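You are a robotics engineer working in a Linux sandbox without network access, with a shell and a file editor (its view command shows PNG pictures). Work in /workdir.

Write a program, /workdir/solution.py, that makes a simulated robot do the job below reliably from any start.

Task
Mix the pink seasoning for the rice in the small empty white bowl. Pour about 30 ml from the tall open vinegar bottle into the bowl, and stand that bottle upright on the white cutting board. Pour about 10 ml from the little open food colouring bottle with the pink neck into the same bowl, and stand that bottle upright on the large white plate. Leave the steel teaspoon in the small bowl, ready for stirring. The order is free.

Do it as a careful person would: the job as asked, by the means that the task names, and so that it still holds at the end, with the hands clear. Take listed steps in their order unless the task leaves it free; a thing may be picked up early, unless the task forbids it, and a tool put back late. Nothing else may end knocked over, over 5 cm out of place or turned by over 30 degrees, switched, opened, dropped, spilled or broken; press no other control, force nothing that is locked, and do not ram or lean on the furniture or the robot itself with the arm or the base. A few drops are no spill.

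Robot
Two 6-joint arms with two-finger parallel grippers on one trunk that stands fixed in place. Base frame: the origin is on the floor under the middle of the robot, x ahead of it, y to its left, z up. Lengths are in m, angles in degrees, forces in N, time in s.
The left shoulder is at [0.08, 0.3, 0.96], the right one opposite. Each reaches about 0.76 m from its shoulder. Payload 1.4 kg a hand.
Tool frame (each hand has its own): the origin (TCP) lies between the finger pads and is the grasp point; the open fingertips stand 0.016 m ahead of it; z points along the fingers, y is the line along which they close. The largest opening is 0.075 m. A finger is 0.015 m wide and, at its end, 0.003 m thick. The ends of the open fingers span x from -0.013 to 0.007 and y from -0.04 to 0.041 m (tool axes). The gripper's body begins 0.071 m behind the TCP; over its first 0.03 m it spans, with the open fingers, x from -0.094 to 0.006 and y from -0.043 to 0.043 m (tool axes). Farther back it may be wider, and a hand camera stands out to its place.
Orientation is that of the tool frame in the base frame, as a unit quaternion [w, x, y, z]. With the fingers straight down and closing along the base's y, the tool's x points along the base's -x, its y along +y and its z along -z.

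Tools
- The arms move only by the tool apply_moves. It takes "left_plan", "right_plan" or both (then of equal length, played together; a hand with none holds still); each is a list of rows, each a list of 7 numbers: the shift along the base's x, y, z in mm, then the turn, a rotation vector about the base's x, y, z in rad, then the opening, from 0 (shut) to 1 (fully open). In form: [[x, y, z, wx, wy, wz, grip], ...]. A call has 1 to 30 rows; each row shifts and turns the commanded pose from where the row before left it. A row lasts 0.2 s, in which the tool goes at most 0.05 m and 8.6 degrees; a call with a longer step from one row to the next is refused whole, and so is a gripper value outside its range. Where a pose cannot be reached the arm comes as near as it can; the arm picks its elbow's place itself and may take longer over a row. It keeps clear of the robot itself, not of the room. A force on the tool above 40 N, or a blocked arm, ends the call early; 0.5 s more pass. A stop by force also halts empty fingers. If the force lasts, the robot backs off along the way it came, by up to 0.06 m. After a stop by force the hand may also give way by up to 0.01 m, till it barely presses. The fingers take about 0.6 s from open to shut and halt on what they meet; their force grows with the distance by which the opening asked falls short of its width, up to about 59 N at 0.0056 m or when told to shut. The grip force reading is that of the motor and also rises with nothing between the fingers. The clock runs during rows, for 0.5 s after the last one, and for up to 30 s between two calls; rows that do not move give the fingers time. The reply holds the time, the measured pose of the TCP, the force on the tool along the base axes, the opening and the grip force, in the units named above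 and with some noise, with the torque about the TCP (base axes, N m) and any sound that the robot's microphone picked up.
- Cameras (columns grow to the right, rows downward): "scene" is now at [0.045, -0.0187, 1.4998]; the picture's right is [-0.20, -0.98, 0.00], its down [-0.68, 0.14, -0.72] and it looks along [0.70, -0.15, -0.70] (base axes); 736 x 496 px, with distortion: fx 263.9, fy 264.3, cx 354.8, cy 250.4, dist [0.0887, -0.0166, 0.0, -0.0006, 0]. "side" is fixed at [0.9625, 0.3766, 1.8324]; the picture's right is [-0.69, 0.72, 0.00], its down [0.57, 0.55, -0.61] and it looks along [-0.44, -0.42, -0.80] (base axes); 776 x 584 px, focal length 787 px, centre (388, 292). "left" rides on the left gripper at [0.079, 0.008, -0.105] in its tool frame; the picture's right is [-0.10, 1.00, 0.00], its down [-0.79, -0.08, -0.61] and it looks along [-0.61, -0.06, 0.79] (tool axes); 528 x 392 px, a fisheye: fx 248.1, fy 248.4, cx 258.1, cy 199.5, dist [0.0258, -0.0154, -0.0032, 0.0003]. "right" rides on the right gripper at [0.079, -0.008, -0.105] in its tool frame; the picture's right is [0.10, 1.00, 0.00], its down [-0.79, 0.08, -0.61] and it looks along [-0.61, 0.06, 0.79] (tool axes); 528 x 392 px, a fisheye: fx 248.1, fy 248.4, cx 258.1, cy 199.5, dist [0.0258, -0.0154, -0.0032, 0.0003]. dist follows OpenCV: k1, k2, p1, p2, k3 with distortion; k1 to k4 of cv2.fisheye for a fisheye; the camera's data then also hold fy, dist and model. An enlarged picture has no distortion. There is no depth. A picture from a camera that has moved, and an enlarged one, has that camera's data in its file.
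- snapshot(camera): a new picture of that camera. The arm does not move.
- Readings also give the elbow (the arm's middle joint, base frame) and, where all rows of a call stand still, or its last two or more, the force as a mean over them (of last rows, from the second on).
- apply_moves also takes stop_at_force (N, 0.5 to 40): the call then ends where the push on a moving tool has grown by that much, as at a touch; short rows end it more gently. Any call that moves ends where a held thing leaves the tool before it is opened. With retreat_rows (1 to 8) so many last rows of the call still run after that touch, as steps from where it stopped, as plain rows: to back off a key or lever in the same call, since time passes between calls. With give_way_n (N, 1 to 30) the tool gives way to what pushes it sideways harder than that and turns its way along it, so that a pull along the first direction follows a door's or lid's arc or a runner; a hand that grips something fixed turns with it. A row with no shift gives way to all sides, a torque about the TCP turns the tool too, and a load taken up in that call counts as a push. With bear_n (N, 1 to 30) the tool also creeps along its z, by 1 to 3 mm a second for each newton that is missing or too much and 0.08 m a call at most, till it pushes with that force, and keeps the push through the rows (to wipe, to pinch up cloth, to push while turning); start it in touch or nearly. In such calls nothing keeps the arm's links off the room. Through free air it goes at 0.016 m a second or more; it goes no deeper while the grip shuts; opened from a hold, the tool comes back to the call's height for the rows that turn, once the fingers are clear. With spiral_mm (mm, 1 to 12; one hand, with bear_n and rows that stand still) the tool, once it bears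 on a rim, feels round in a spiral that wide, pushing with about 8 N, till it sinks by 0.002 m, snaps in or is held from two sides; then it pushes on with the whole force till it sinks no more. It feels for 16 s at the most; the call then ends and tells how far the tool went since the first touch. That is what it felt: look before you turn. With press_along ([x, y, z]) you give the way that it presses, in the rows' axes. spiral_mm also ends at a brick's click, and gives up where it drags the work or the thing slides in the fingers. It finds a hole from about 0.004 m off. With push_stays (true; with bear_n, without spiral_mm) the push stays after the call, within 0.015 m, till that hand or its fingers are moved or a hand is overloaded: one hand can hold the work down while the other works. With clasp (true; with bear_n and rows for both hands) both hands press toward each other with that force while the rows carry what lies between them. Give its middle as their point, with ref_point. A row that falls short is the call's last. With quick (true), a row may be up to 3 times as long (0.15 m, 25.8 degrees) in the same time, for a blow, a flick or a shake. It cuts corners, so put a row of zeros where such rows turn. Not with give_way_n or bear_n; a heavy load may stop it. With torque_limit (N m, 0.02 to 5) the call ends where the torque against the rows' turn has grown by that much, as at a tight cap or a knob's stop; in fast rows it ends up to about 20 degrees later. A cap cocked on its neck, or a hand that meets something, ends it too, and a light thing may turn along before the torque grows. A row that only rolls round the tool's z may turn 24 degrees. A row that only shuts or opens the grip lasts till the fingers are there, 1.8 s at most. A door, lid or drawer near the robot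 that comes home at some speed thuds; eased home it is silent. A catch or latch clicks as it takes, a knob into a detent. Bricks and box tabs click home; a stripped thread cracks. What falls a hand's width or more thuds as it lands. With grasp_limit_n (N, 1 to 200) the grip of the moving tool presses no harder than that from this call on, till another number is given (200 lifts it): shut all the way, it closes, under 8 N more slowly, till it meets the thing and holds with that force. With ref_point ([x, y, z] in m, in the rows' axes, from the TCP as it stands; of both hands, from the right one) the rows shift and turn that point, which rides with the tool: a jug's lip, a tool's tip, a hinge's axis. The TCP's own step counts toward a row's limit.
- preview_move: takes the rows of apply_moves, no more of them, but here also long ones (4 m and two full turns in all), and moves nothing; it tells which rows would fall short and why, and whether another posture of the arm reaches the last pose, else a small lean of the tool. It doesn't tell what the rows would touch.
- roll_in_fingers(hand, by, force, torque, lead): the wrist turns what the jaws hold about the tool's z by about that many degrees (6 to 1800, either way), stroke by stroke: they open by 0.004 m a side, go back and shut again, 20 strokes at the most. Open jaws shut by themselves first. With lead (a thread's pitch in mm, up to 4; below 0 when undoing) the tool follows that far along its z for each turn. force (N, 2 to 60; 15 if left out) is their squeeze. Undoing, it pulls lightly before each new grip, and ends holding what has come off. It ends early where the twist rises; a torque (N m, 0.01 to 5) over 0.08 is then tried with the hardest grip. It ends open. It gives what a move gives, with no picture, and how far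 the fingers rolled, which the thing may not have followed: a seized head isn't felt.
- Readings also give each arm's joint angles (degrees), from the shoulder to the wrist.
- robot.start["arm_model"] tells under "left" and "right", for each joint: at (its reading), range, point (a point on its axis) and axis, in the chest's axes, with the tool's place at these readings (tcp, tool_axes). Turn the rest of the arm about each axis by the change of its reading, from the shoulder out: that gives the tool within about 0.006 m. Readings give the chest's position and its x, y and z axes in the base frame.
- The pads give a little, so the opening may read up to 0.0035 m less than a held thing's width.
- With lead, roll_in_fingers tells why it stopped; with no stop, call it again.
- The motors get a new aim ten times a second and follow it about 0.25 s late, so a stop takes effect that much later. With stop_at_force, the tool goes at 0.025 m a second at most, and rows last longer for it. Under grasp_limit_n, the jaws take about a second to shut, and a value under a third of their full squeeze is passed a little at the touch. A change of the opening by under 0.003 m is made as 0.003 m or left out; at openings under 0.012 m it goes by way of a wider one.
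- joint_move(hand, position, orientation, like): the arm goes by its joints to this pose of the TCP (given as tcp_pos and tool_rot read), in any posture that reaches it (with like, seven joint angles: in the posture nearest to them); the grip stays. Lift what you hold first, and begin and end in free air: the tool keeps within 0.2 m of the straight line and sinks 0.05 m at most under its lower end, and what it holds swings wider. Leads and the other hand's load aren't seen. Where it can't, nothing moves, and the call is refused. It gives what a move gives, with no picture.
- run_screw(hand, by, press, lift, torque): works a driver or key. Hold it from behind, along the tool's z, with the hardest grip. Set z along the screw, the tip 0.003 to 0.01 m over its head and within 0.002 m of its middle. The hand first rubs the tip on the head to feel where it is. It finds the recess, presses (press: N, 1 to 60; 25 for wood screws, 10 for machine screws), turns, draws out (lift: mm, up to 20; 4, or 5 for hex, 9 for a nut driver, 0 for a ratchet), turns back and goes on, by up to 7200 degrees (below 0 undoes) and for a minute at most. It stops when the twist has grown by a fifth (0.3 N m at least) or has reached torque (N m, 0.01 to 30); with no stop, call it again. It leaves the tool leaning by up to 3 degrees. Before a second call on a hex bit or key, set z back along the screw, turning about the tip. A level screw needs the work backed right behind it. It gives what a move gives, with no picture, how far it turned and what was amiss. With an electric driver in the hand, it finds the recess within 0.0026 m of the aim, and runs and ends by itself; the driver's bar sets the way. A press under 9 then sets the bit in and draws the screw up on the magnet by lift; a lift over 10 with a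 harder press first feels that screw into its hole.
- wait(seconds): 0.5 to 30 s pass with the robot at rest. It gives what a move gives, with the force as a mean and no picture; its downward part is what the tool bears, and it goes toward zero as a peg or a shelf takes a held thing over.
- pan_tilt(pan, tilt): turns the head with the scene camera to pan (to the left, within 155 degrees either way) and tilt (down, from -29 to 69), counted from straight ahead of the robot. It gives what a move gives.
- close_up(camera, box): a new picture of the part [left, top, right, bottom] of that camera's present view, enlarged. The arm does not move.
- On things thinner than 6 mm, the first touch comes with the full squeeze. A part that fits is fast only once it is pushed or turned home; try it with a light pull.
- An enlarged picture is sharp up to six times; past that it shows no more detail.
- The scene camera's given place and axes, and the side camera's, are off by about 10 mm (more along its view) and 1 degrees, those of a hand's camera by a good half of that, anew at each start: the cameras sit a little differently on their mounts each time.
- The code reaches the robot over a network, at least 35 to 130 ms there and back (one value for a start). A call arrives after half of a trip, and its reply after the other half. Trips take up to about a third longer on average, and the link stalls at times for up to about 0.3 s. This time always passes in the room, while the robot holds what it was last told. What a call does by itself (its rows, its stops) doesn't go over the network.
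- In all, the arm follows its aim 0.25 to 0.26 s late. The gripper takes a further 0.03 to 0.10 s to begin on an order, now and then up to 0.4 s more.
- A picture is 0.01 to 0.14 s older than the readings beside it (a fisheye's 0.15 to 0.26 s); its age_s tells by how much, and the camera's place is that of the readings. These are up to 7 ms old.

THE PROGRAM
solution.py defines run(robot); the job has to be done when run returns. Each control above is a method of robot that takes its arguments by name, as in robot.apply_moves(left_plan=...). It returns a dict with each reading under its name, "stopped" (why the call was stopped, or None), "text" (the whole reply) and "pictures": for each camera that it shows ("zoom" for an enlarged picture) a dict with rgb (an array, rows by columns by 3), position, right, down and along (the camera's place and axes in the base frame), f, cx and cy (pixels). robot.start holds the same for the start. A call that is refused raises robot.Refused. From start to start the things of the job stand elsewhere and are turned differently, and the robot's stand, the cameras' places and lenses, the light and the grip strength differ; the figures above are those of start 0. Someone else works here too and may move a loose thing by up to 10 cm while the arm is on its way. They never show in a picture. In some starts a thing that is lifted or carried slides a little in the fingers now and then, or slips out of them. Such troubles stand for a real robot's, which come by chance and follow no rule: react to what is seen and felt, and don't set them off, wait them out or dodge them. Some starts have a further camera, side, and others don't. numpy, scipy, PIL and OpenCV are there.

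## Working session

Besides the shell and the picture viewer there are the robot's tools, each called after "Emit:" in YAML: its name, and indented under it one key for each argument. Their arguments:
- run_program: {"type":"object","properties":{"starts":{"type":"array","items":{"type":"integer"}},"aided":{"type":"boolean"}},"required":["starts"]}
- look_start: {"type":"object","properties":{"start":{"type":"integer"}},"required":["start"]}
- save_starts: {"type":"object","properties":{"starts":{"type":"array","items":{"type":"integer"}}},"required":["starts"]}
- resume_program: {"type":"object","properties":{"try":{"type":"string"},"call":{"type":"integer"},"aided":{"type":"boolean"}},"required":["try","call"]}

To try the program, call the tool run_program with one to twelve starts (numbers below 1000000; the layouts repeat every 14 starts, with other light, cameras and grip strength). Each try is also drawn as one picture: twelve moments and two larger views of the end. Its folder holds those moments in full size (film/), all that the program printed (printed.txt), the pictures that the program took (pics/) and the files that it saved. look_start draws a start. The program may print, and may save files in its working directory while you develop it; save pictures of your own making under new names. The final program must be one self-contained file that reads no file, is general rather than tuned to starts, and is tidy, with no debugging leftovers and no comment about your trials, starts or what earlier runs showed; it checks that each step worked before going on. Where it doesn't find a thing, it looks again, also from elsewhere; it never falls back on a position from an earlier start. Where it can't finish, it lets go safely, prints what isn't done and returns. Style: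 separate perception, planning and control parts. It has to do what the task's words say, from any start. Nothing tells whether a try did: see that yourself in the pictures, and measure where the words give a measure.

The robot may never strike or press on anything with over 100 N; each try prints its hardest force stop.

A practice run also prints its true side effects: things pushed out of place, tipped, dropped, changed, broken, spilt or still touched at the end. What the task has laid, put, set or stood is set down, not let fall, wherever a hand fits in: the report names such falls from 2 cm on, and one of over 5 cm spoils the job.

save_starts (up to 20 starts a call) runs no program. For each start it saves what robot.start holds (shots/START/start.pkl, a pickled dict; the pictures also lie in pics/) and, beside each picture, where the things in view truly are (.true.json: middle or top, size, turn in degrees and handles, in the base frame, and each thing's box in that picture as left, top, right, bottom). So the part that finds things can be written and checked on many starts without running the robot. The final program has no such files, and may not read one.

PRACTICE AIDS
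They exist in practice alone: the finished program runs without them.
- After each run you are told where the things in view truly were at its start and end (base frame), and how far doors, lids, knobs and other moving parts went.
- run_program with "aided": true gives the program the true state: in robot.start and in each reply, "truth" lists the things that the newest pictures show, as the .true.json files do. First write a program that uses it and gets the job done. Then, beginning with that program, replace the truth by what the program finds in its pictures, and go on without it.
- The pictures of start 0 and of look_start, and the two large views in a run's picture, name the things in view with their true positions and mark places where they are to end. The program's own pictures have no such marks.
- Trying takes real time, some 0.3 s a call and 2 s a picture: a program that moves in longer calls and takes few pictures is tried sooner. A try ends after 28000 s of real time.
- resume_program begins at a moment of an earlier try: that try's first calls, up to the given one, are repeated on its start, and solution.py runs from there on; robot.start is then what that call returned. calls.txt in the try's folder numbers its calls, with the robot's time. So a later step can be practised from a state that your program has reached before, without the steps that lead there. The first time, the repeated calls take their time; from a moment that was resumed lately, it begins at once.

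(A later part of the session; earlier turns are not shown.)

Emit:
run_program:
  starts: [200,201,202,203,204,205,206,207,208,209,210,211]

```text
start 200: the program ran to its end; ended at 729 s after 435 calls; force stops 0; side effects: none; picture: runs/027_start200/film.png
truly, at the start (base frame, m): rice vinegar bottle middle [0.692, -0.32, 0.999], turned 90.0 degrees; small rice bowl middle [0.57, -0.035, 0.93], turned 4.0 degrees; board top [0.815, -0.02, 0.911], turned -88.0 degrees; food colouring bottle middle [0.425, 0.054, 0.943], turned 75.0 degrees; serving plate top [0.487, 0.273, 0.906], turned -20.0 degrees; teaspoon middle [0.507, -0.195, 0.907], turned -1.0 degrees; serving plate middle [0.487, 0.273, 0.91], turned -20.0 degrees; vinegar cap middle [0.55, -0.4, 0.908], turned -90.0 degrees; right unit drawer middle [0.627, -0.3, 0.78], slid to 0.0 (shut 0.0, open 0.475); colouring cap middle [0.65, 0.33, 0.908], turned -90.0 degrees; right middle cupboard door middle [0.429, 0.176, 0.51], turned to 0.0 degrees (shut 0.0, open 108.0)
truly, at the end (base frame, m): rice vinegar bottle middle [0.741, -0.097, 1.01], turned 133.0 degrees; small rice bowl middle [0.57, -0.035, 0.93], turned 4.0 degrees; board top [0.815, -0.02, 0.911], turned -89.0 degrees; food colouring bottle middle [0.484, 0.269, 0.949], turned 104.0 degrees; serving plate top [0.487, 0.273, 0.906], turned -20.0 degrees; teaspoon middle [0.541, -0.006, 0.952], turned -28.0 degrees
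truly, parts that move: right unit drawer slides from 0 (shut) to 475 (open) mm: 0 at the start, 0 to 0 on the way, 0 at the end; right middle cupboard door turns from 0 (shut) to 108 (open) degrees: 0 at the start, 0 to 0 on the way, 0 at the end; lunch box catch turns from 0 (shut) to 100 (open) degrees: 0 at the start, 0 to 0 on the way, 0 at the end; lunch box lid turns from 0 (shut) to 105 (open) degrees: -0 at the start, -0 to -0 on the way, -0 at the end
Trying again: the right arm stopped: stopped in row 7 (right hand): the held thing left the tool; the commanded pose is now the measured one
Trying again: the right arm stopped: stopped in row 10 (right hand): the held thing left the tool; the commanded pose is now the measured one
Trying again: the right arm stopped: stopped in row 6 (right hand): the held thing left the tool; the commanded pose is now the measured one
col . . . . 85.9:4.0 87.9:8.1 88.8:8.9 89.5:8.3 90.6:9.2 91.3:10.8 = 10.9
vin . . 82.7:-0.7 84.2:-1.0 . 86.6:7.2 87.4:9.8 87.9:20.1 87.7:19.9 87.9:28.9 = 30.2

start 201: the program ran to its end; ended at 476 s after 289 calls; force stops 0; side effects: none; picture: runs/027_start201/film.png
truly, at the start (base frame, m): rice vinegar bottle middle [0.44, -0.271, 0.999], turned 11.0 degrees; small rice bowl middle [0.537, -0.008, 0.93], turned -87.0 degrees; board top [0.765, 0.03, 0.911], turned -88.0 degrees; food colouring bottle middle [0.579, 0.129, 0.943], turned 61.0 degrees; serving plate top [0.52, 0.27, 0.906], turned -90.0 degrees; teaspoon middle [0.393, -0.082, 0.907], turned -143.0 degrees; vinegar cap middle [0.5, -0.35, 0.908], turned -90.0 degrees; serving plate middle [0.52, 0.27, 0.91], turned -90.0 degrees; colouring cap middle [0.6, 0.38, 0.908], turned -90.0 degrees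; right unit drawer middle [0.577, -0.25, 0.78], slid to 0.0 (shut 0.0, open 0.475); right middle cupboard door middle [0.379, 0.226, 0.51], turned to 0.0 degrees (shut 0.0, open 108.0)
truly, at the end (base frame, m): rice vinegar bottle middle [0.707, 0.076, 1.01], turned 72.0 degrees; small rice bowl middle [0.537, -0.008, 0.93], turned -87.0 degrees; board top [0.765, 0.03, 0.911], turned -89.0 degrees; food colouring bottle middle [0.514, 0.267, 0.949], turned 131.0 degrees; serving plate top [0.52, 0.27, 0.906], turned -90.0 degrees; teaspoon middle [0.575, 0.009, 0.952], turned -153.0 degrees
truly, parts that move: right unit drawer slides from 0 (shut) to 475 (open) mm: 0 at the start, 0 to 0 on the way, 0 at the end; right middle cupboard door turns from 0 (shut) to 108 (open) degrees: 0 at the start, 0 to 0 on the way, 0 at the end; lunch box catch turns from 0 (shut) to 100 (open) degrees: 0 at the start, 0 to 0 on the way, 0 at the end
col . . 86.1:3.6 88.2:8.1 88.8:9.4 = 9.1
vin . . . . . . 87.4:7.9 87.7:14.3 88.8:26.0 87.8:27.9 88.4:32.6 = 32.3

start 202: the program ran to its end; ended at 384 s after 227 calls; force stops 0; side effects: none; picture: runs/027_start202/film.png
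truly, at the start (base frame, m): rice vinegar bottle middle [0.582, -0.207, 0.999], turned -82.0 degrees; small rice bowl middle [0.521, -0.063, 0.93], turned 21.0 degrees; board top [0.765, 0.03, 0.911], turned -88.0 degrees; food colouring bottle middle [0.563, 0.077, 0.943], turned -152.0 degrees; serving plate top [0.428, 0.366, 0.906], turned 75.0 degrees; teaspoon middle [0.385, 0.074, 0.907], turned 97.0 degrees; vinegar cap middle [0.5, -0.35, 0.908], turned -90.0 degrees; serving plate middle [0.428, 0.366, 0.91], turned 75.0 degrees; right unit drawer middle [0.577, -0.25, 0.78], slid to 0.0 (shut 0.0, open 0.475); colouring cap middle [0.6, 0.38, 0.908], turned -90.0 degrees
truly, at the end (base frame, m): rice vinegar bottle middle [0.706, -0.066, 1.01], turned -64.0 degrees; small rice bowl middle [0.521, -0.063, 0.93], turned 21.0 degrees; board top [0.765, 0.03, 0.911], turned -89.0 degrees; food colouring bottle middle [0.429, 0.371, 0.949], turned -99.0 degrees; serving plate top [0.428, 0.366, 0.906], turned 75.0 degrees; teaspoon middle [0.554, -0.087, 0.952], turned 145.0 degrees; serving plate middle [0.428, 0.366, 0.91], turned 75.0 degrees; vinegar cap middle [0.5, -0.35, 0.908], turned -90.0 degrees
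truly, parts that move: right unit drawer slides from 0 (shut) to 475 (open) mm: 0 at the start, 0 to 0 on the way, 0 at the end; lunch box catch turns from 0 (shut) to 100 (open) degrees: 0 at the start, 0 to 0 on the way, 0 at the end; lunch box lid turns from 0 (shut) to 105 (open) degrees: -0 at the start, -0 to -0 on the way, -0 at the end; right middle cupboard door turns from 0 (shut) to 108 (open) degrees: 0 at the start, 0 to 0 on the way, 0 at the end
col . . . 88.6:3.5 90.4:8.0 91.2:8.3 92.1:9.7 = 9.6
vin . . 82.9:-0.7 84.3:3.9 85.2:11.9 85.4:18.4 86.1:29.2 = 29.2

start 203: the program ran to its end; ended at 489 s after 288 calls; force stops 0; side effects: none; picture: runs/027_start203/film.png
truly, at the start (base frame, m): rice vinegar bottle middle [0.687, -0.268, 0.999], turned 53.0 degrees; small rice bowl middle [0.563, -0.138, 0.93], turned 70.0 degrees; board top [0.815, -0.02, 0.911], turned -88.0 degrees; food colouring bottle middle [0.648, 0.002, 0.943], turned -78.0 degrees; serving plate top [0.488, 0.258, 0.906], turned 174.0 degrees; teaspoon middle [0.414, -0.032, 0.907], turned -98.0 degrees; serving plate middle [0.488, 0.258, 0.91], turned 174.0 degrees; vinegar cap middle [0.55, -0.4, 0.908], turned -90.0 degrees; right unit drawer middle [0.627, -0.3, 0.78], slid to 0.0 (shut 0.0, open 0.475); colouring cap middle [0.65, 0.33, 0.908], turned -90.0 degrees; right middle cupboard door middle [0.429, 0.176, 0.51], turned to 0.0 degrees (shut 0.0, open 108.0)
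truly, at the end (base frame, m): rice vinegar bottle middle [0.739, 0.078, 1.01], turned 91.0 degrees; small rice bowl middle [0.563, -0.138, 0.93], turned 70.0 degrees; board top [0.815, -0.02, 0.911], turned -88.0 degrees; food colouring bottle middle [0.475, 0.232, 0.949], turned -44.0 degrees; serving plate top [0.488, 0.258, 0.906], turned 174.0 degrees; teaspoon middle [0.608, -0.121, 0.955], turned -146.0 degrees; vinegar cap middle [0.55, -0.4, 0.908], turned -90.0 degrees
truly, parts that move: right unit drawer slides from 0 (shut) to 475 (open) mm: 0 at the start, 0 to 0 on the way, 0 at the end; right middle cupboard door turns from 0 (shut) to 108 (open) degrees: 0 at the start, 0 to 0 on the way, 0 at the end; lunch box catch turns from 0 (shut) to 100 (open) degrees: 0 at the start, 0 to 0 on the way, 0 at the end; lunch box lid turns from 0 (shut) to 105 (open) degrees: -0 at the start, -0 to -0 on the way, -0 at the end
col . . . 88.5:3.0 90.8:4.2 92.4:8.9 93.2:9.7 = 9.4
vin . . . . . . . . 91.3:8.3 91.8:16.7 92.1:25.0 92.1:29.5 = 30.2

start 204: the program ran to its end; ended at 426 s after 261 calls; force stops 0; side effects: none; picture: runs/027_start204/film.png
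truly, at the start (base frame, m): rice vinegar bottle middle [0.44, -0.178, 0.999], turned -157.0 degrees; small rice bowl middle [0.524, -0.049, 0.93], turned 66.0 degrees; board top [0.765, 0.03, 0.911], turned -88.0 degrees; food colouring bottle middle [0.584, 0.116, 0.943], turned 26.0 degrees; serving plate top [0.468, 0.379, 0.906], turned -95.0 degrees; teaspoon middle [0.41, -0.05, 0.907], turned -90.0 degrees; vinegar cap middle [0.5, -0.35, 0.908], turned -90.0 degrees; serving plate middle [0.468, 0.379, 0.91], turned -95.0 degrees; right unit drawer middle [0.577, -0.25, 0.78], slid to 0.0 (shut 0.0, open 0.475); colouring cap middle [0.6, 0.38, 0.908], turned -90.0 degrees; right middle cupboard door middle [0.379, 0.226, 0.51], turned to 0.0 degrees (shut 0.0, open 108.0)
truly, at the end (base frame, m): rice vinegar bottle middle [0.718, 0.13, 1.01], turned -126.0 degrees; small rice bowl middle [0.524, -0.049, 0.93], turned 66.0 degrees; board top [0.765, 0.03, 0.911], turned -89.0 degrees; food colouring bottle middle [0.475, 0.382, 0.949], turned 53.0 degrees; serving plate top [0.468, 0.379, 0.906], turned -95.0 degrees; teaspoon middle [0.549, -0.026, 0.949], turned -148.0 degrees; serving plate middle [0.468, 0.379, 0.91], turned -95.0 degrees
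truly, parts that move: right unit drawer slides from 0 (shut) to 475 (open) mm: 0 at the start, 0 to 0 on the way, 0 at the end; right middle cupboard door turns from 0 (shut) to 108 (open) degrees: 0 at the start, 0 to 0 on the way, 0 at the end
col . . 84.8:3.5 86.6:4.1 88.8:8.8 89.0:9.1 90.0:8.4 91.0:9.9 = 9.7
vin . . . . . . 87.8:1.2 89.1:12.7 89.4:17.7 89.3:29.5 = 29.6

start 205: the program ran to its end; ended at 416 s after 256 calls; force stops 0; side effects: none; picture: runs/027_start205/film.png
truly, at the start (base frame, m): rice vinegar bottle middle [0.558, -0.1, 0.999], turned 16.0 degrees; small rice bowl middle [0.519, 0.055, 0.93], turned 121.0 degrees; board top [0.765, 0.03, 0.911], turned -88.0 degrees; food colouring bottle middle [0.391, 0.064, 0.943], turned -163.0 degrees; serving plate top [0.52, 0.27, 0.906], turned -90.0 degrees; teaspoon middle [0.418, -0.108, 0.907], turned 81.0 degrees; serving plate middle [0.52, 0.27, 0.91], turned -90.0 degrees; vinegar cap middle [0.5, -0.35, 0.908], turned -90.0 degrees; right unit drawer middle [0.577, -0.25, 0.78], slid to 0.0 (shut 0.0, open 0.475); colouring cap middle [0.6, 0.38, 0.908], turned -90.0 degrees; right middle cupboard door middle [0.379, 0.226, 0.51], turned to 0.0 degrees (shut 0.0, open 108.0)
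truly, at the end (base frame, m): rice vinegar bottle middle [0.703, -0.055, 1.01], turned -15.0 degrees; small rice bowl middle [0.519, 0.055, 0.93], turned 121.0 degrees; board top [0.765, 0.03, 0.911], turned -89.0 degrees; food colouring bottle middle [0.522, 0.261, 0.949], turned -146.0 degrees; serving plate top [0.52, 0.27, 0.906], turned -90.0 degrees; teaspoon middle [0.527, 0.02, 0.95], turned 109.0 degrees
truly, parts that move: right unit drawer slides from 0 (shut) to 475 (open) mm: 0 at the start, 0 to 0 on the way, 0 at the end; right middle cupboard door turns from 0 (shut) to 108 (open) degrees: 0 at the start, 0 to 0 on the way, 0 at the end
col . . 86.2:3.8 88.1:7.6 89.0:8.9 89.7:9.7 = 9.6
vin . . . . 85.9:3.0 87.0:13.9 87.2:21.4 87.3:27.6 87.3:30.9 = 30.9

start 206: the program ran to its end; ended at 935 s after 493 calls; force stops 0; side effects: none; picture: runs/027_start206/film.png
truly, at the start (base frame, m): rice vinegar bottle middle [0.528, -0.256, 0.999], turned -111.0 degrees; small rice bowl middle [0.6, -0.107, 0.93], turned 179.0 degrees; board top [0.815, -0.02, 0.911], turned -88.0 degrees; food colouring bottle middle [0.512, 0.001, 0.943], turned 116.0 degrees; serving plate top [0.464, 0.208, 0.906], turned -1.0 degrees; teaspoon middle [0.441, -0.05, 0.907], turned 101.0 degrees; serving plate middle [0.464, 0.208, 0.91], turned -1.0 degrees; vinegar cap middle [0.55, -0.4, 0.908], turned -90.0 degrees; right unit drawer middle [0.627, -0.3, 0.78], slid to 0.0 (shut 0.0, open 0.475); colouring cap middle [0.65, 0.33, 0.908], turned -90.0 degrees; right middle cupboard door middle [0.429, 0.176, 0.51], turned to 0.0 degrees (shut 0.0, open 108.0)
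truly, at the end (base frame, m): rice vinegar bottle middle [0.745, 0.093, 1.01], turned -62.0 degrees; small rice bowl middle [0.6, -0.107, 0.93], turned 179.0 degrees; board top [0.815, -0.02, 0.911], turned -89.0 degrees; food colouring bottle middle [0.444, 0.208, 0.949], turned 167.0 degrees; serving plate top [0.464, 0.208, 0.906], turned -1.0 degrees; teaspoon middle [0.441, -0.05, 0.907], turned 101.0 degrees
truly, parts that move: right unit drawer slides from 0 (shut) to 475 (open) mm: 0 at the start, 0 to 0 on the way, 0 at the end; right middle cupboard door turns from 0 (shut) to 108 (open) degrees: 0 at the start, 0 to 0 on the way, 0 at the end; lunch box catch turns from 0 (shut) to 100 (open) degrees: 0 at the start, 0 to 0 on the way, 0 at the end
Trying again: the bowl is not seen where it was
Trying again: the right arm did not reach its aim
Trying again: the right arm did not reach its aim
Trying again: the right arm did not reach its aim
Trying again: the right arm did not reach its aim
Trying again: the right arm did not reach its aim
Trying again: the right arm did not reach its aim
Trying again: the right arm did not reach its aim
Trying again: the right arm did not reach its aim
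Trying again: the right arm did not reach its aim
Trying again: the right arm did not reach its aim
Trying again: the right arm did not reach its aim
Trying again: the right arm did not reach its aim
Giving up: add_spoon did not work
NOT done: spoon in the bowl
col . . . . 88.1:4.0 90.6:8.5 90.8:9.7 = 10.0
vin . . . . . 86.4:4.9 87.3:12.7 87.9:19.9 88.3:32.7 = 34.8

start 207: the program ran to its end; ended at 423 s after 248 calls; force stops 0; side effects: none; picture: runs/027_start207/film.png
truly, at the start (base frame, m): rice vinegar bottle middle [0.574, -0.292, 0.999], turned 67.0 degrees; small rice bowl middle [0.528, 0.059, 0.93], turned 39.0 degrees; board top [0.765, 0.08, 0.911], turned -88.0 degrees; food colouring bottle middle [0.383, 0.19, 0.943], turned -17.0 degrees; serving plate top [0.52, 0.32, 0.906], turned -90.0 degrees; teaspoon middle [0.39, 0.041, 0.907], turned 111.0 degrees; vinegar cap middle [0.5, -0.3, 0.908], turned -90.0 degrees; serving plate middle [0.52, 0.32, 0.91], turned -90.0 degrees; right unit drawer middle [0.577, -0.2, 0.78], slid to 0.0 (shut 0.0, open 0.475); colouring cap middle [0.6, 0.43, 0.908], turned -90.0 degrees; right middle cupboard door middle [0.379, 0.276, 0.51], turned to 0.0 degrees (shut 0.0, open 108.0)
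truly, at the end (base frame, m): rice vinegar bottle middle [0.702, 0.015, 1.01], turned 127.0 degrees; small rice bowl middle [0.528, 0.059, 0.93], turned 39.0 degrees; board top [0.765, 0.08, 0.911], turned -89.0 degrees; food colouring bottle middle [0.526, 0.321, 0.949], turned -1.0 degrees; serving plate top [0.52, 0.32, 0.906], turned -90.0 degrees; teaspoon middle [0.557, 0.044, 0.949], turned 139.0 degrees
truly, parts that move: right unit drawer slides from 0 (shut) to 475 (open) mm: 0 at the start, 0 to 0 on the way, 0 at the end; right middle cupboard door turns from 0 (shut) to 108 (open) degrees: 0 at the start, 0 to 0 on the way, 0 at the end; lunch box catch turns from 0 (shut) to 100 (open) degrees: 0 at the start, 0 to 0 on the way, 0 at the end; lunch box lid turns from 0 (shut) to 105 (open) degrees: -0 at the start, -0 to -0 on the way, -0 at the end
col . 83.8:3.3 85.9:4.3 87.2:9.1 87.9:9.5 = 9.4
vin . . . . . . . . . 92.2:3.2 93.1:10.8 93.7:17.6 93.3:31.8 = 32.1

start 208: the program ran to its end; ended at 369 s after 230 calls; force stops 0; side effects: none; picture: runs/027_start208/film.png
truly, at the start (base frame, m): rice vinegar bottle middle [0.55, -0.15, 0.999], turned 102.0 degrees; small rice bowl middle [0.595, -0.03, 0.93], turned 105.0 degrees; board top [0.815, -0.02, 0.911], turned -88.0 degrees; food colouring bottle middle [0.473, 0.054, 0.943], turned 7.0 degrees; serving plate top [0.487, 0.229, 0.906], turned -104.0 degrees; teaspoon middle [0.409, -0.114, 0.907], turned 89.0 degrees; serving plate middle [0.487, 0.229, 0.91], turned -104.0 degrees; vinegar cap middle [0.55, -0.4, 0.908], turned -90.0 degrees; right unit drawer middle [0.627, -0.3, 0.78], slid to 0.0 (shut 0.0, open 0.475); colouring cap middle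 [0.65, 0.33, 0.908], turned -90.0 degrees; right middle cupboard door middle [0.429, 0.176, 0.51], turned to 0.0 degrees (shut 0.0, open 108.0)
truly, at the end (base frame, m): rice vinegar bottle middle [0.733, -0.121, 1.01], turned 80.0 degrees; small rice bowl middle [0.595, -0.03, 0.93], turned 105.0 degrees; board top [0.815, -0.02, 0.911], turned -88.0 degrees; food colouring bottle middle [0.484, 0.225, 0.949], turned 29.0 degrees; serving plate top [0.487, 0.229, 0.906], turned -104.0 degrees; teaspoon middle [0.628, -0.024, 0.949], turned -156.0 degrees
truly, parts that move: right unit drawer slides from 0 (shut) to 475 (open) mm: 0 at the start, 0 to 0 on the way, 0 at the end; right middle cupboard door turns from 0 (shut) to 108 (open) degrees: 0 at the start, 0 to 0 on the way, 0 at the end; lunch box catch turns from 0 (shut) to 100 (open) degrees: 0 at the start, 0 to 0 on the way, 0 at the end
col . 83.8:3.3 85.9:4.4 87.9:8.6 88.5:9.6 = 9.5
vin . 81.8:-0.9 82.9:-1.1 . 85.3:5.4 86.4:16.9 86.4:24.9 86.4:28.9 = 28.5

start 209: the program ran to its end; ended at 678 s after 382 calls; force stops 0; side effects: none; picture: runs/027_start209/film.png
truly, at the start (base frame, m): rice vinegar bottle middle [0.384, -0.239, 0.999], turned 55.0 degrees; small rice bowl middle [0.527, -0.084, 0.93], turned -21.0 degrees; board top [0.765, 0.03, 0.911], turned -88.0 degrees; food colouring bottle middle [0.574, 0.077, 0.943], turned 134.0 degrees; serving plate top [0.52, 0.27, 0.906], turned -90.0 degrees; teaspoon middle [0.392, -0.083, 0.907], turned 90.0 degrees; vinegar cap middle [0.5, -0.35, 0.908], turned -90.0 degrees; serving plate middle [0.52, 0.27, 0.91], turned -90.0 degrees; colouring cap middle [0.6, 0.38, 0.908], turned -90.0 degrees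; right unit drawer middle [0.577, -0.25, 0.78], slid to 0.0 (shut 0.0, open 0.475); right middle cupboard door middle [0.379, 0.226, 0.51], turned to 0.0 degrees (shut 0.0, open 108.0)
truly, at the end (base frame, m): rice vinegar bottle middle [0.707, 0.112, 1.01], turned 87.0 degrees; small rice bowl middle [0.527, -0.084, 0.93], turned -21.0 degrees; board top [0.765, 0.03, 0.911], turned -89.0 degrees; food colouring bottle middle [0.514, 0.271, 0.949], turned 140.0 degrees; serving plate top [0.52, 0.27, 0.906], turned -90.0 degrees; teaspoon middle [0.555, -0.059, 0.951], turned -128.0 degrees
truly, parts that move: right unit drawer slides from 0 (shut) to 475 (open) mm: 0 at the start, 0 to 0 on the way, 0 at the end; right middle cupboard door turns from 0 (shut) to 108 (open) degrees: 0 at the start, 0 to 0 on the way, 0 at the end
Trying again: the left arm did not reach its aim
Trying again: the left arm did not reach its aim
Trying again: the left arm did not reach its aim
col . . . . 90.2:4.1 92.4:8.7 93.0:9.6 = 9.6
vin . . . . . 88.5:8.0 89.4:18.1 89.0:22.4 88.9:23.1 86.3:22.1 86.9:22.0 78.9:22.3 79.4:22.9 80.2:22.3 80.9:21.7 81.6:23.0 82.3:23.1 83.2:21.8 83.7:22.8 84.2:23.4 84.5:22.4 85.2:22.0 86.1:22.2 86.9:23.3 87.5:30.6 = 30.2

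start 210: the program ran to its end; ended at 373 s after 228 calls; force stops 0; side effects: none; picture: runs/027_start210/film.png
truly, at the start (base frame, m): rice vinegar bottle middle [0.629, -0.229, 0.999], turned -92.0 degrees; small rice bowl middle [0.502, -0.042, 0.93], turned 126.0 degrees; board top [0.815, -0.02, 0.911], turned -88.0 degrees; food colouring bottle middle [0.62, -0.039, 0.943], turned -17.0 degrees; serving plate top [0.57, 0.22, 0.906], turned -90.0 degrees; teaspoon middle [0.452, -0.214, 0.907], turned -162.0 degrees; vinegar cap middle [0.55, -0.4, 0.908], turned -90.0 degrees; serving plate middle [0.57, 0.22, 0.91], turned -90.0 degrees; right unit drawer middle [0.627, -0.3, 0.78], slid to 0.0 (shut 0.0, open 0.475); colouring cap middle [0.65, 0.33, 0.908], turned -90.0 degrees; right middle cupboard door middle [0.429, 0.176, 0.51], turned to 0.0 degrees (shut 0.0, open 108.0)
truly, at the end (base frame, m): rice vinegar bottle middle [0.752, -0.091, 1.01], turned -92.0 degrees; small rice bowl middle [0.502, -0.042, 0.93], turned 126.0 degrees; board top [0.815, -0.02, 0.911], turned -88.0 degrees; food colouring bottle middle [0.567, 0.221, 0.949], turned 12.0 degrees; serving plate top [0.57, 0.22, 0.906], turned -90.0 degrees; teaspoon middle [0.536, -0.024, 0.951], turned -162.0 degrees
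truly, parts that move: right unit drawer slides from 0 (shut) to 475 (open) mm: 0 at the start, 0 to 0 on the way, 0 at the end; right middle cupboard door turns from 0 (shut) to 108 (open) degrees: 0 at the start, 0 to 0 on the way, 0 at the end; lunch box catch turns from 0 (shut) to 100 (open) degrees: 0 at the start, 0 to 0 on the way, 0 at the end
col . . 85.9:4.3 87.8:8.2 88.6:9.7 = 9.3
vin . . . . 85.9:6.7 86.4:14.5 86.9:24.0 86.5:28.5 = 28.8

start 211: the program ran to its end; ended at 404 s after 242 calls; force stops 0; side effects: none; picture: runs/027_start211/film.png
truly, at the start (base frame, m): rice vinegar bottle middle [0.526, -0.28, 0.999], turned 117.0 degrees; small rice bowl middle [0.552, -0.116, 0.93], turned 173.0 degrees; board top [0.765, -0.07, 0.911], turned -88.0 degrees; food colouring bottle middle [0.42, 0.016, 0.943], turned 169.0 degrees; serving plate top [0.435, 0.205, 0.906], turned 89.0 degrees; teaspoon middle [0.379, -0.257, 0.907], turned 92.0 degrees; serving plate middle [0.435, 0.205, 0.91], turned 89.0 degrees; vinegar cap middle [0.5, -0.45, 0.908], turned -90.0 degrees; right unit drawer middle [0.577, -0.35, 0.78], slid to 0.0 (shut 0.0, open 0.475); colouring cap middle [0.6, 0.28, 0.908], turned -90.0 degrees; left middle cupboard door middle [0.379, 0.574, 0.51], turned to 0.0 degrees (shut 0.0, open 108.0)
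truly, at the end (base frame, m): rice vinegar bottle middle [0.705, -0.167, 1.01], turned 109.0 degrees; small rice bowl middle [0.552, -0.116, 0.93], turned 173.0 degrees; board top [0.765, -0.07, 0.911], turned -88.0 degrees; food colouring bottle middle [0.422, 0.199, 0.949], turned 178.0 degrees; serving plate top [0.435, 0.205, 0.906], turned 89.0 degrees; teaspoon middle [0.59, -0.109, 0.951], turned -175.0 degrees; vinegar cap middle [0.5, -0.45, 0.908], turned -90.0 degrees
truly, parts that move: right unit drawer slides from 0 (shut) to 475 (open) mm: 0 at the start, 0 to 0 on the way, 0 at the end; left middle cupboard door turns from 0 (shut) to 108 (open) degrees: 0 at the start, 0 to 0 on the way, 0 at the end; lunch box catch turns from 0 (shut) to 100 (open) degrees: 0 at the start, 0 to 0 on the way, 0 at the end
col . . 85.8:3.9 87.6:8.0 88.5:9.2 89.3:8.6 90.6:10.8 = 10.6
vin . . 83.3:-1.0 84.6:-1.0 . 87.1:5.3 88.0:12.8 88.0:13.0 89.2:16.4 90.0:28.5 = 28.7
```

```bash
cd /workdir/dev; grep -h 'REACH' ../runs/027_start*/dbg.txt | cut -c1-200 | sort -k3 | uniq -c -f1 | head -20; echo; sed -n '/take_spoon left/,$p' ../runs/027_start206/dbg.txt | grep -v 'update unseen\|refit_outl\|^left_\|chest\|_moment\|gripper_f\|elbow' | cut -c1-220 | head -24; echo ======; grep -B6 -A14 'RESUME' ../runs/027_start209/dbg.txt | grep -v 'update unseen\|refit_outl\|^right_\|chest\|_moment\|gripper_f\|elbow' | cut -c1-220 | head -48
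```

```text
      1 390 REACH , approached as far as the arm can: row 1 (row 1: the arm can't take that pose from this posture; short by 0.0 m and 3.0 degrees) 
      1 589 REACH , approached as far as the arm can: row 1 (row 1: the arm can't take that pose from this posture; short by 0.0 m and 4.0 degrees) 

550 [340 p138] take_spoon left 5.10 (array([ 0.09 , -0.003,  0.015]), 0.036)
550 [340 p138] take_spoon right 2.85 (array([ 0.096, -0.002,  0.016]), 0.036)
550 [340 p138] spoon_lookouts [array([-0.01 , -0.   ,  0.085]), array([-0.01, -0.  ,  0.11]), array([-0.01, -0.  ,  0.06])]
578 [345 p139] find_spoon 0.75 [ 0.442 -0.033  0.9  ] -76 None
578 [347 p141] find_spoon 0.68 [ 0.446 -0.043  0.9  ] -84 None
578 [347 p141] agree right [-4. 10.  0.] rise -8 skew [0. 0. 0.] [-2.2  0.5  3.6]
588 [354 p141] lower_to_touch True [-1. -0. -4.]
592 [358 p142] find_spoon 0.30 [ 0.443 -0.018  0.9  ] -72 None
593 RESUME did not reach its aim aim-pose [-1. -7.  3.] [-15.2   3.2  -0.8] aimq [ 27.  39.  43.  92.   3. 103.] time: 593.3
right_tcp_pos: [0.4378, -0.0511, 1.0235]
right_tool_rot: [0.062, 0.577, 0.798, 0.163]
right_force: [1.0, 0.4, 0.7]
right_width: 0.0354
right_joint angles: [27.1, 20.3, 0.0, 74.9, 64.7, 87.9, 99.3]
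right joints allow a turn about the tool's z of: [10.0, -220.0]
head pan, tilt: [-0.1, 48.0]
596 PRINT Trying again: the right arm did not reach its aim
601 [363 p144] find_spoon 0.65 [ 0.447 -0.045  0.9  ] -84 None
601 [364 p145] pool_covered 0.00
601 [366 p147] find_spoon 0.66 [ 0.447 -0.045  0.9  ] -84 None
601 [366 p147] take_spoon left 5.32 (array([ 0.09 , -0.003,  0.015]), 0.036)
601 [366 p147] take_spoon right 3.07 (array([ 0.094, -0.002,  0.016]), 0.036)
601 [366 p147] spoon_lookouts [array([0.04 , 0.   , 0.085]), array([0.03, 0.  , 0.06])]
624 RESUME did not reach its aim aim-pose [-1. -6.  3.] [-14.3   4.5   1.6] aimq [ 24.  32.  59.  85.  -6. 108.] time: 623.5
======
185 [116 p50] agree left [-24.   7.   0.] rise -17 skew [0. 0. 0.] [-0.6  2.8  1.4]
189 [119 p51] find_bottle vin False 1.00 [-0.  1.  0.] [ 0.2 -0.1  0. ] None
189 [119 p51] agree left [-24.   8.   0.] rise -17 skew [0. 0. 0.] [-0.5  2.9  1.2]
192 [121 p52] find_bottle vin False 0.92 [-0.  0. -0.] [ 0.1 -0.2 -0. ] None
192 [121 p52] agree left [-24.   8.   0.] rise -17 skew [0. 0. 0.] [-0.5  3.1  1.1]
202 STOPPED stopped in row 2 (left hand): the arm was blocked; the commanded pose is now the measured one
202 RESUME stopped: stopped in row 2 (left hand): the arm was blocked; the commanded pose is now the measured one aim-pose [28.  1.  0.] [-0.1  5.1  0.8] aimq [-62.  34.  80.  -8.   9.  -3.] time: 202.2
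left_tcp_pos: [0.3741, -0.2418, 1.0141]
left_tool_rot: [0.525, 0.357, 0.726, -0.264]
left_force: [0.1, -0.1, -1.0]
left_width: 0.0556
left_joint angles: [61.9, 33.5, 0.0, 81.7, -6.9, 98.6, 3.4]
--
left joints allow a turn about the tool's z of: [120.0, -110.0]
head pan, tilt: [0.1, 47.9]
stops so far: 1
stopped in row 2 (left hand): the arm was blocked; the commanded pose is now the measured o
204 RESUME did not reach its aim aim-pose [-41.  -1.  -1.] [ 0.3 -5.9 -0.9] aimq [-62.  36.  85. -15.   9.  -3.] time: 204.3
left_tcp_pos: [0.3838, -0.2571, 1.048]
left_tool_rot: [0.588, 0.322, 0.675, -0.308]
left_force: [-0.1, -1.4, -1.6]
left_width: 0.0556
left_joint angles: [61.9, 33.8, 0.0, 83.4, -20.3, 98.8, 3.1]
--
left joints allow a turn about the tool's z of: [120.0, -110.0]
head pan, tilt: [0.1, 47.9]
stops so far: 1
204 PRINT Trying again: the left arm did not reach its aim
215 RESUME did not reach its aim aim-pose [-43.  -4.  -6.] [ 0.2 -7.8 -1.1] aimq [ 60. -24. 111.  15.   0.  -0.] time: 215.4
left_tcp_pos: [0.2548, 0.6299, 1.2407]
left_tool_rot: [0.615, -0.366, 0.613, 0.335]
left_force: [3.0, 1.3, -0.8]
left_width: 0.0556
left_joint angles: [-59.9, -25.1, 0.0, 108.0, 8.2, 89.5, 2.2]
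--
215 [135 p56] pool_volume 9.619427632228977
215 [135 p56] pour 1.51 toward -112.5 twist 50 above 0.046 aside [0. 0. 0.]
228 RESUME did not reach its aim aim-pose [-18.  27. -30.] [-0.4 -7.7 -0.9] aimq [-36.  36.  62.  35.   6.  58.] time: 228.4
left_tcp_pos: [0.5608, -0.0018, 1.0889]
left_tool_rot: [0.446, 0.654, 0.609, 0.054]
left_force: [-10.7, 7.0, -11.1]
left_width: 0.0556
left_joint angles: [33.1, 32.4, 0.0, 55.2, 39.2, 84.4, -58.0]
```

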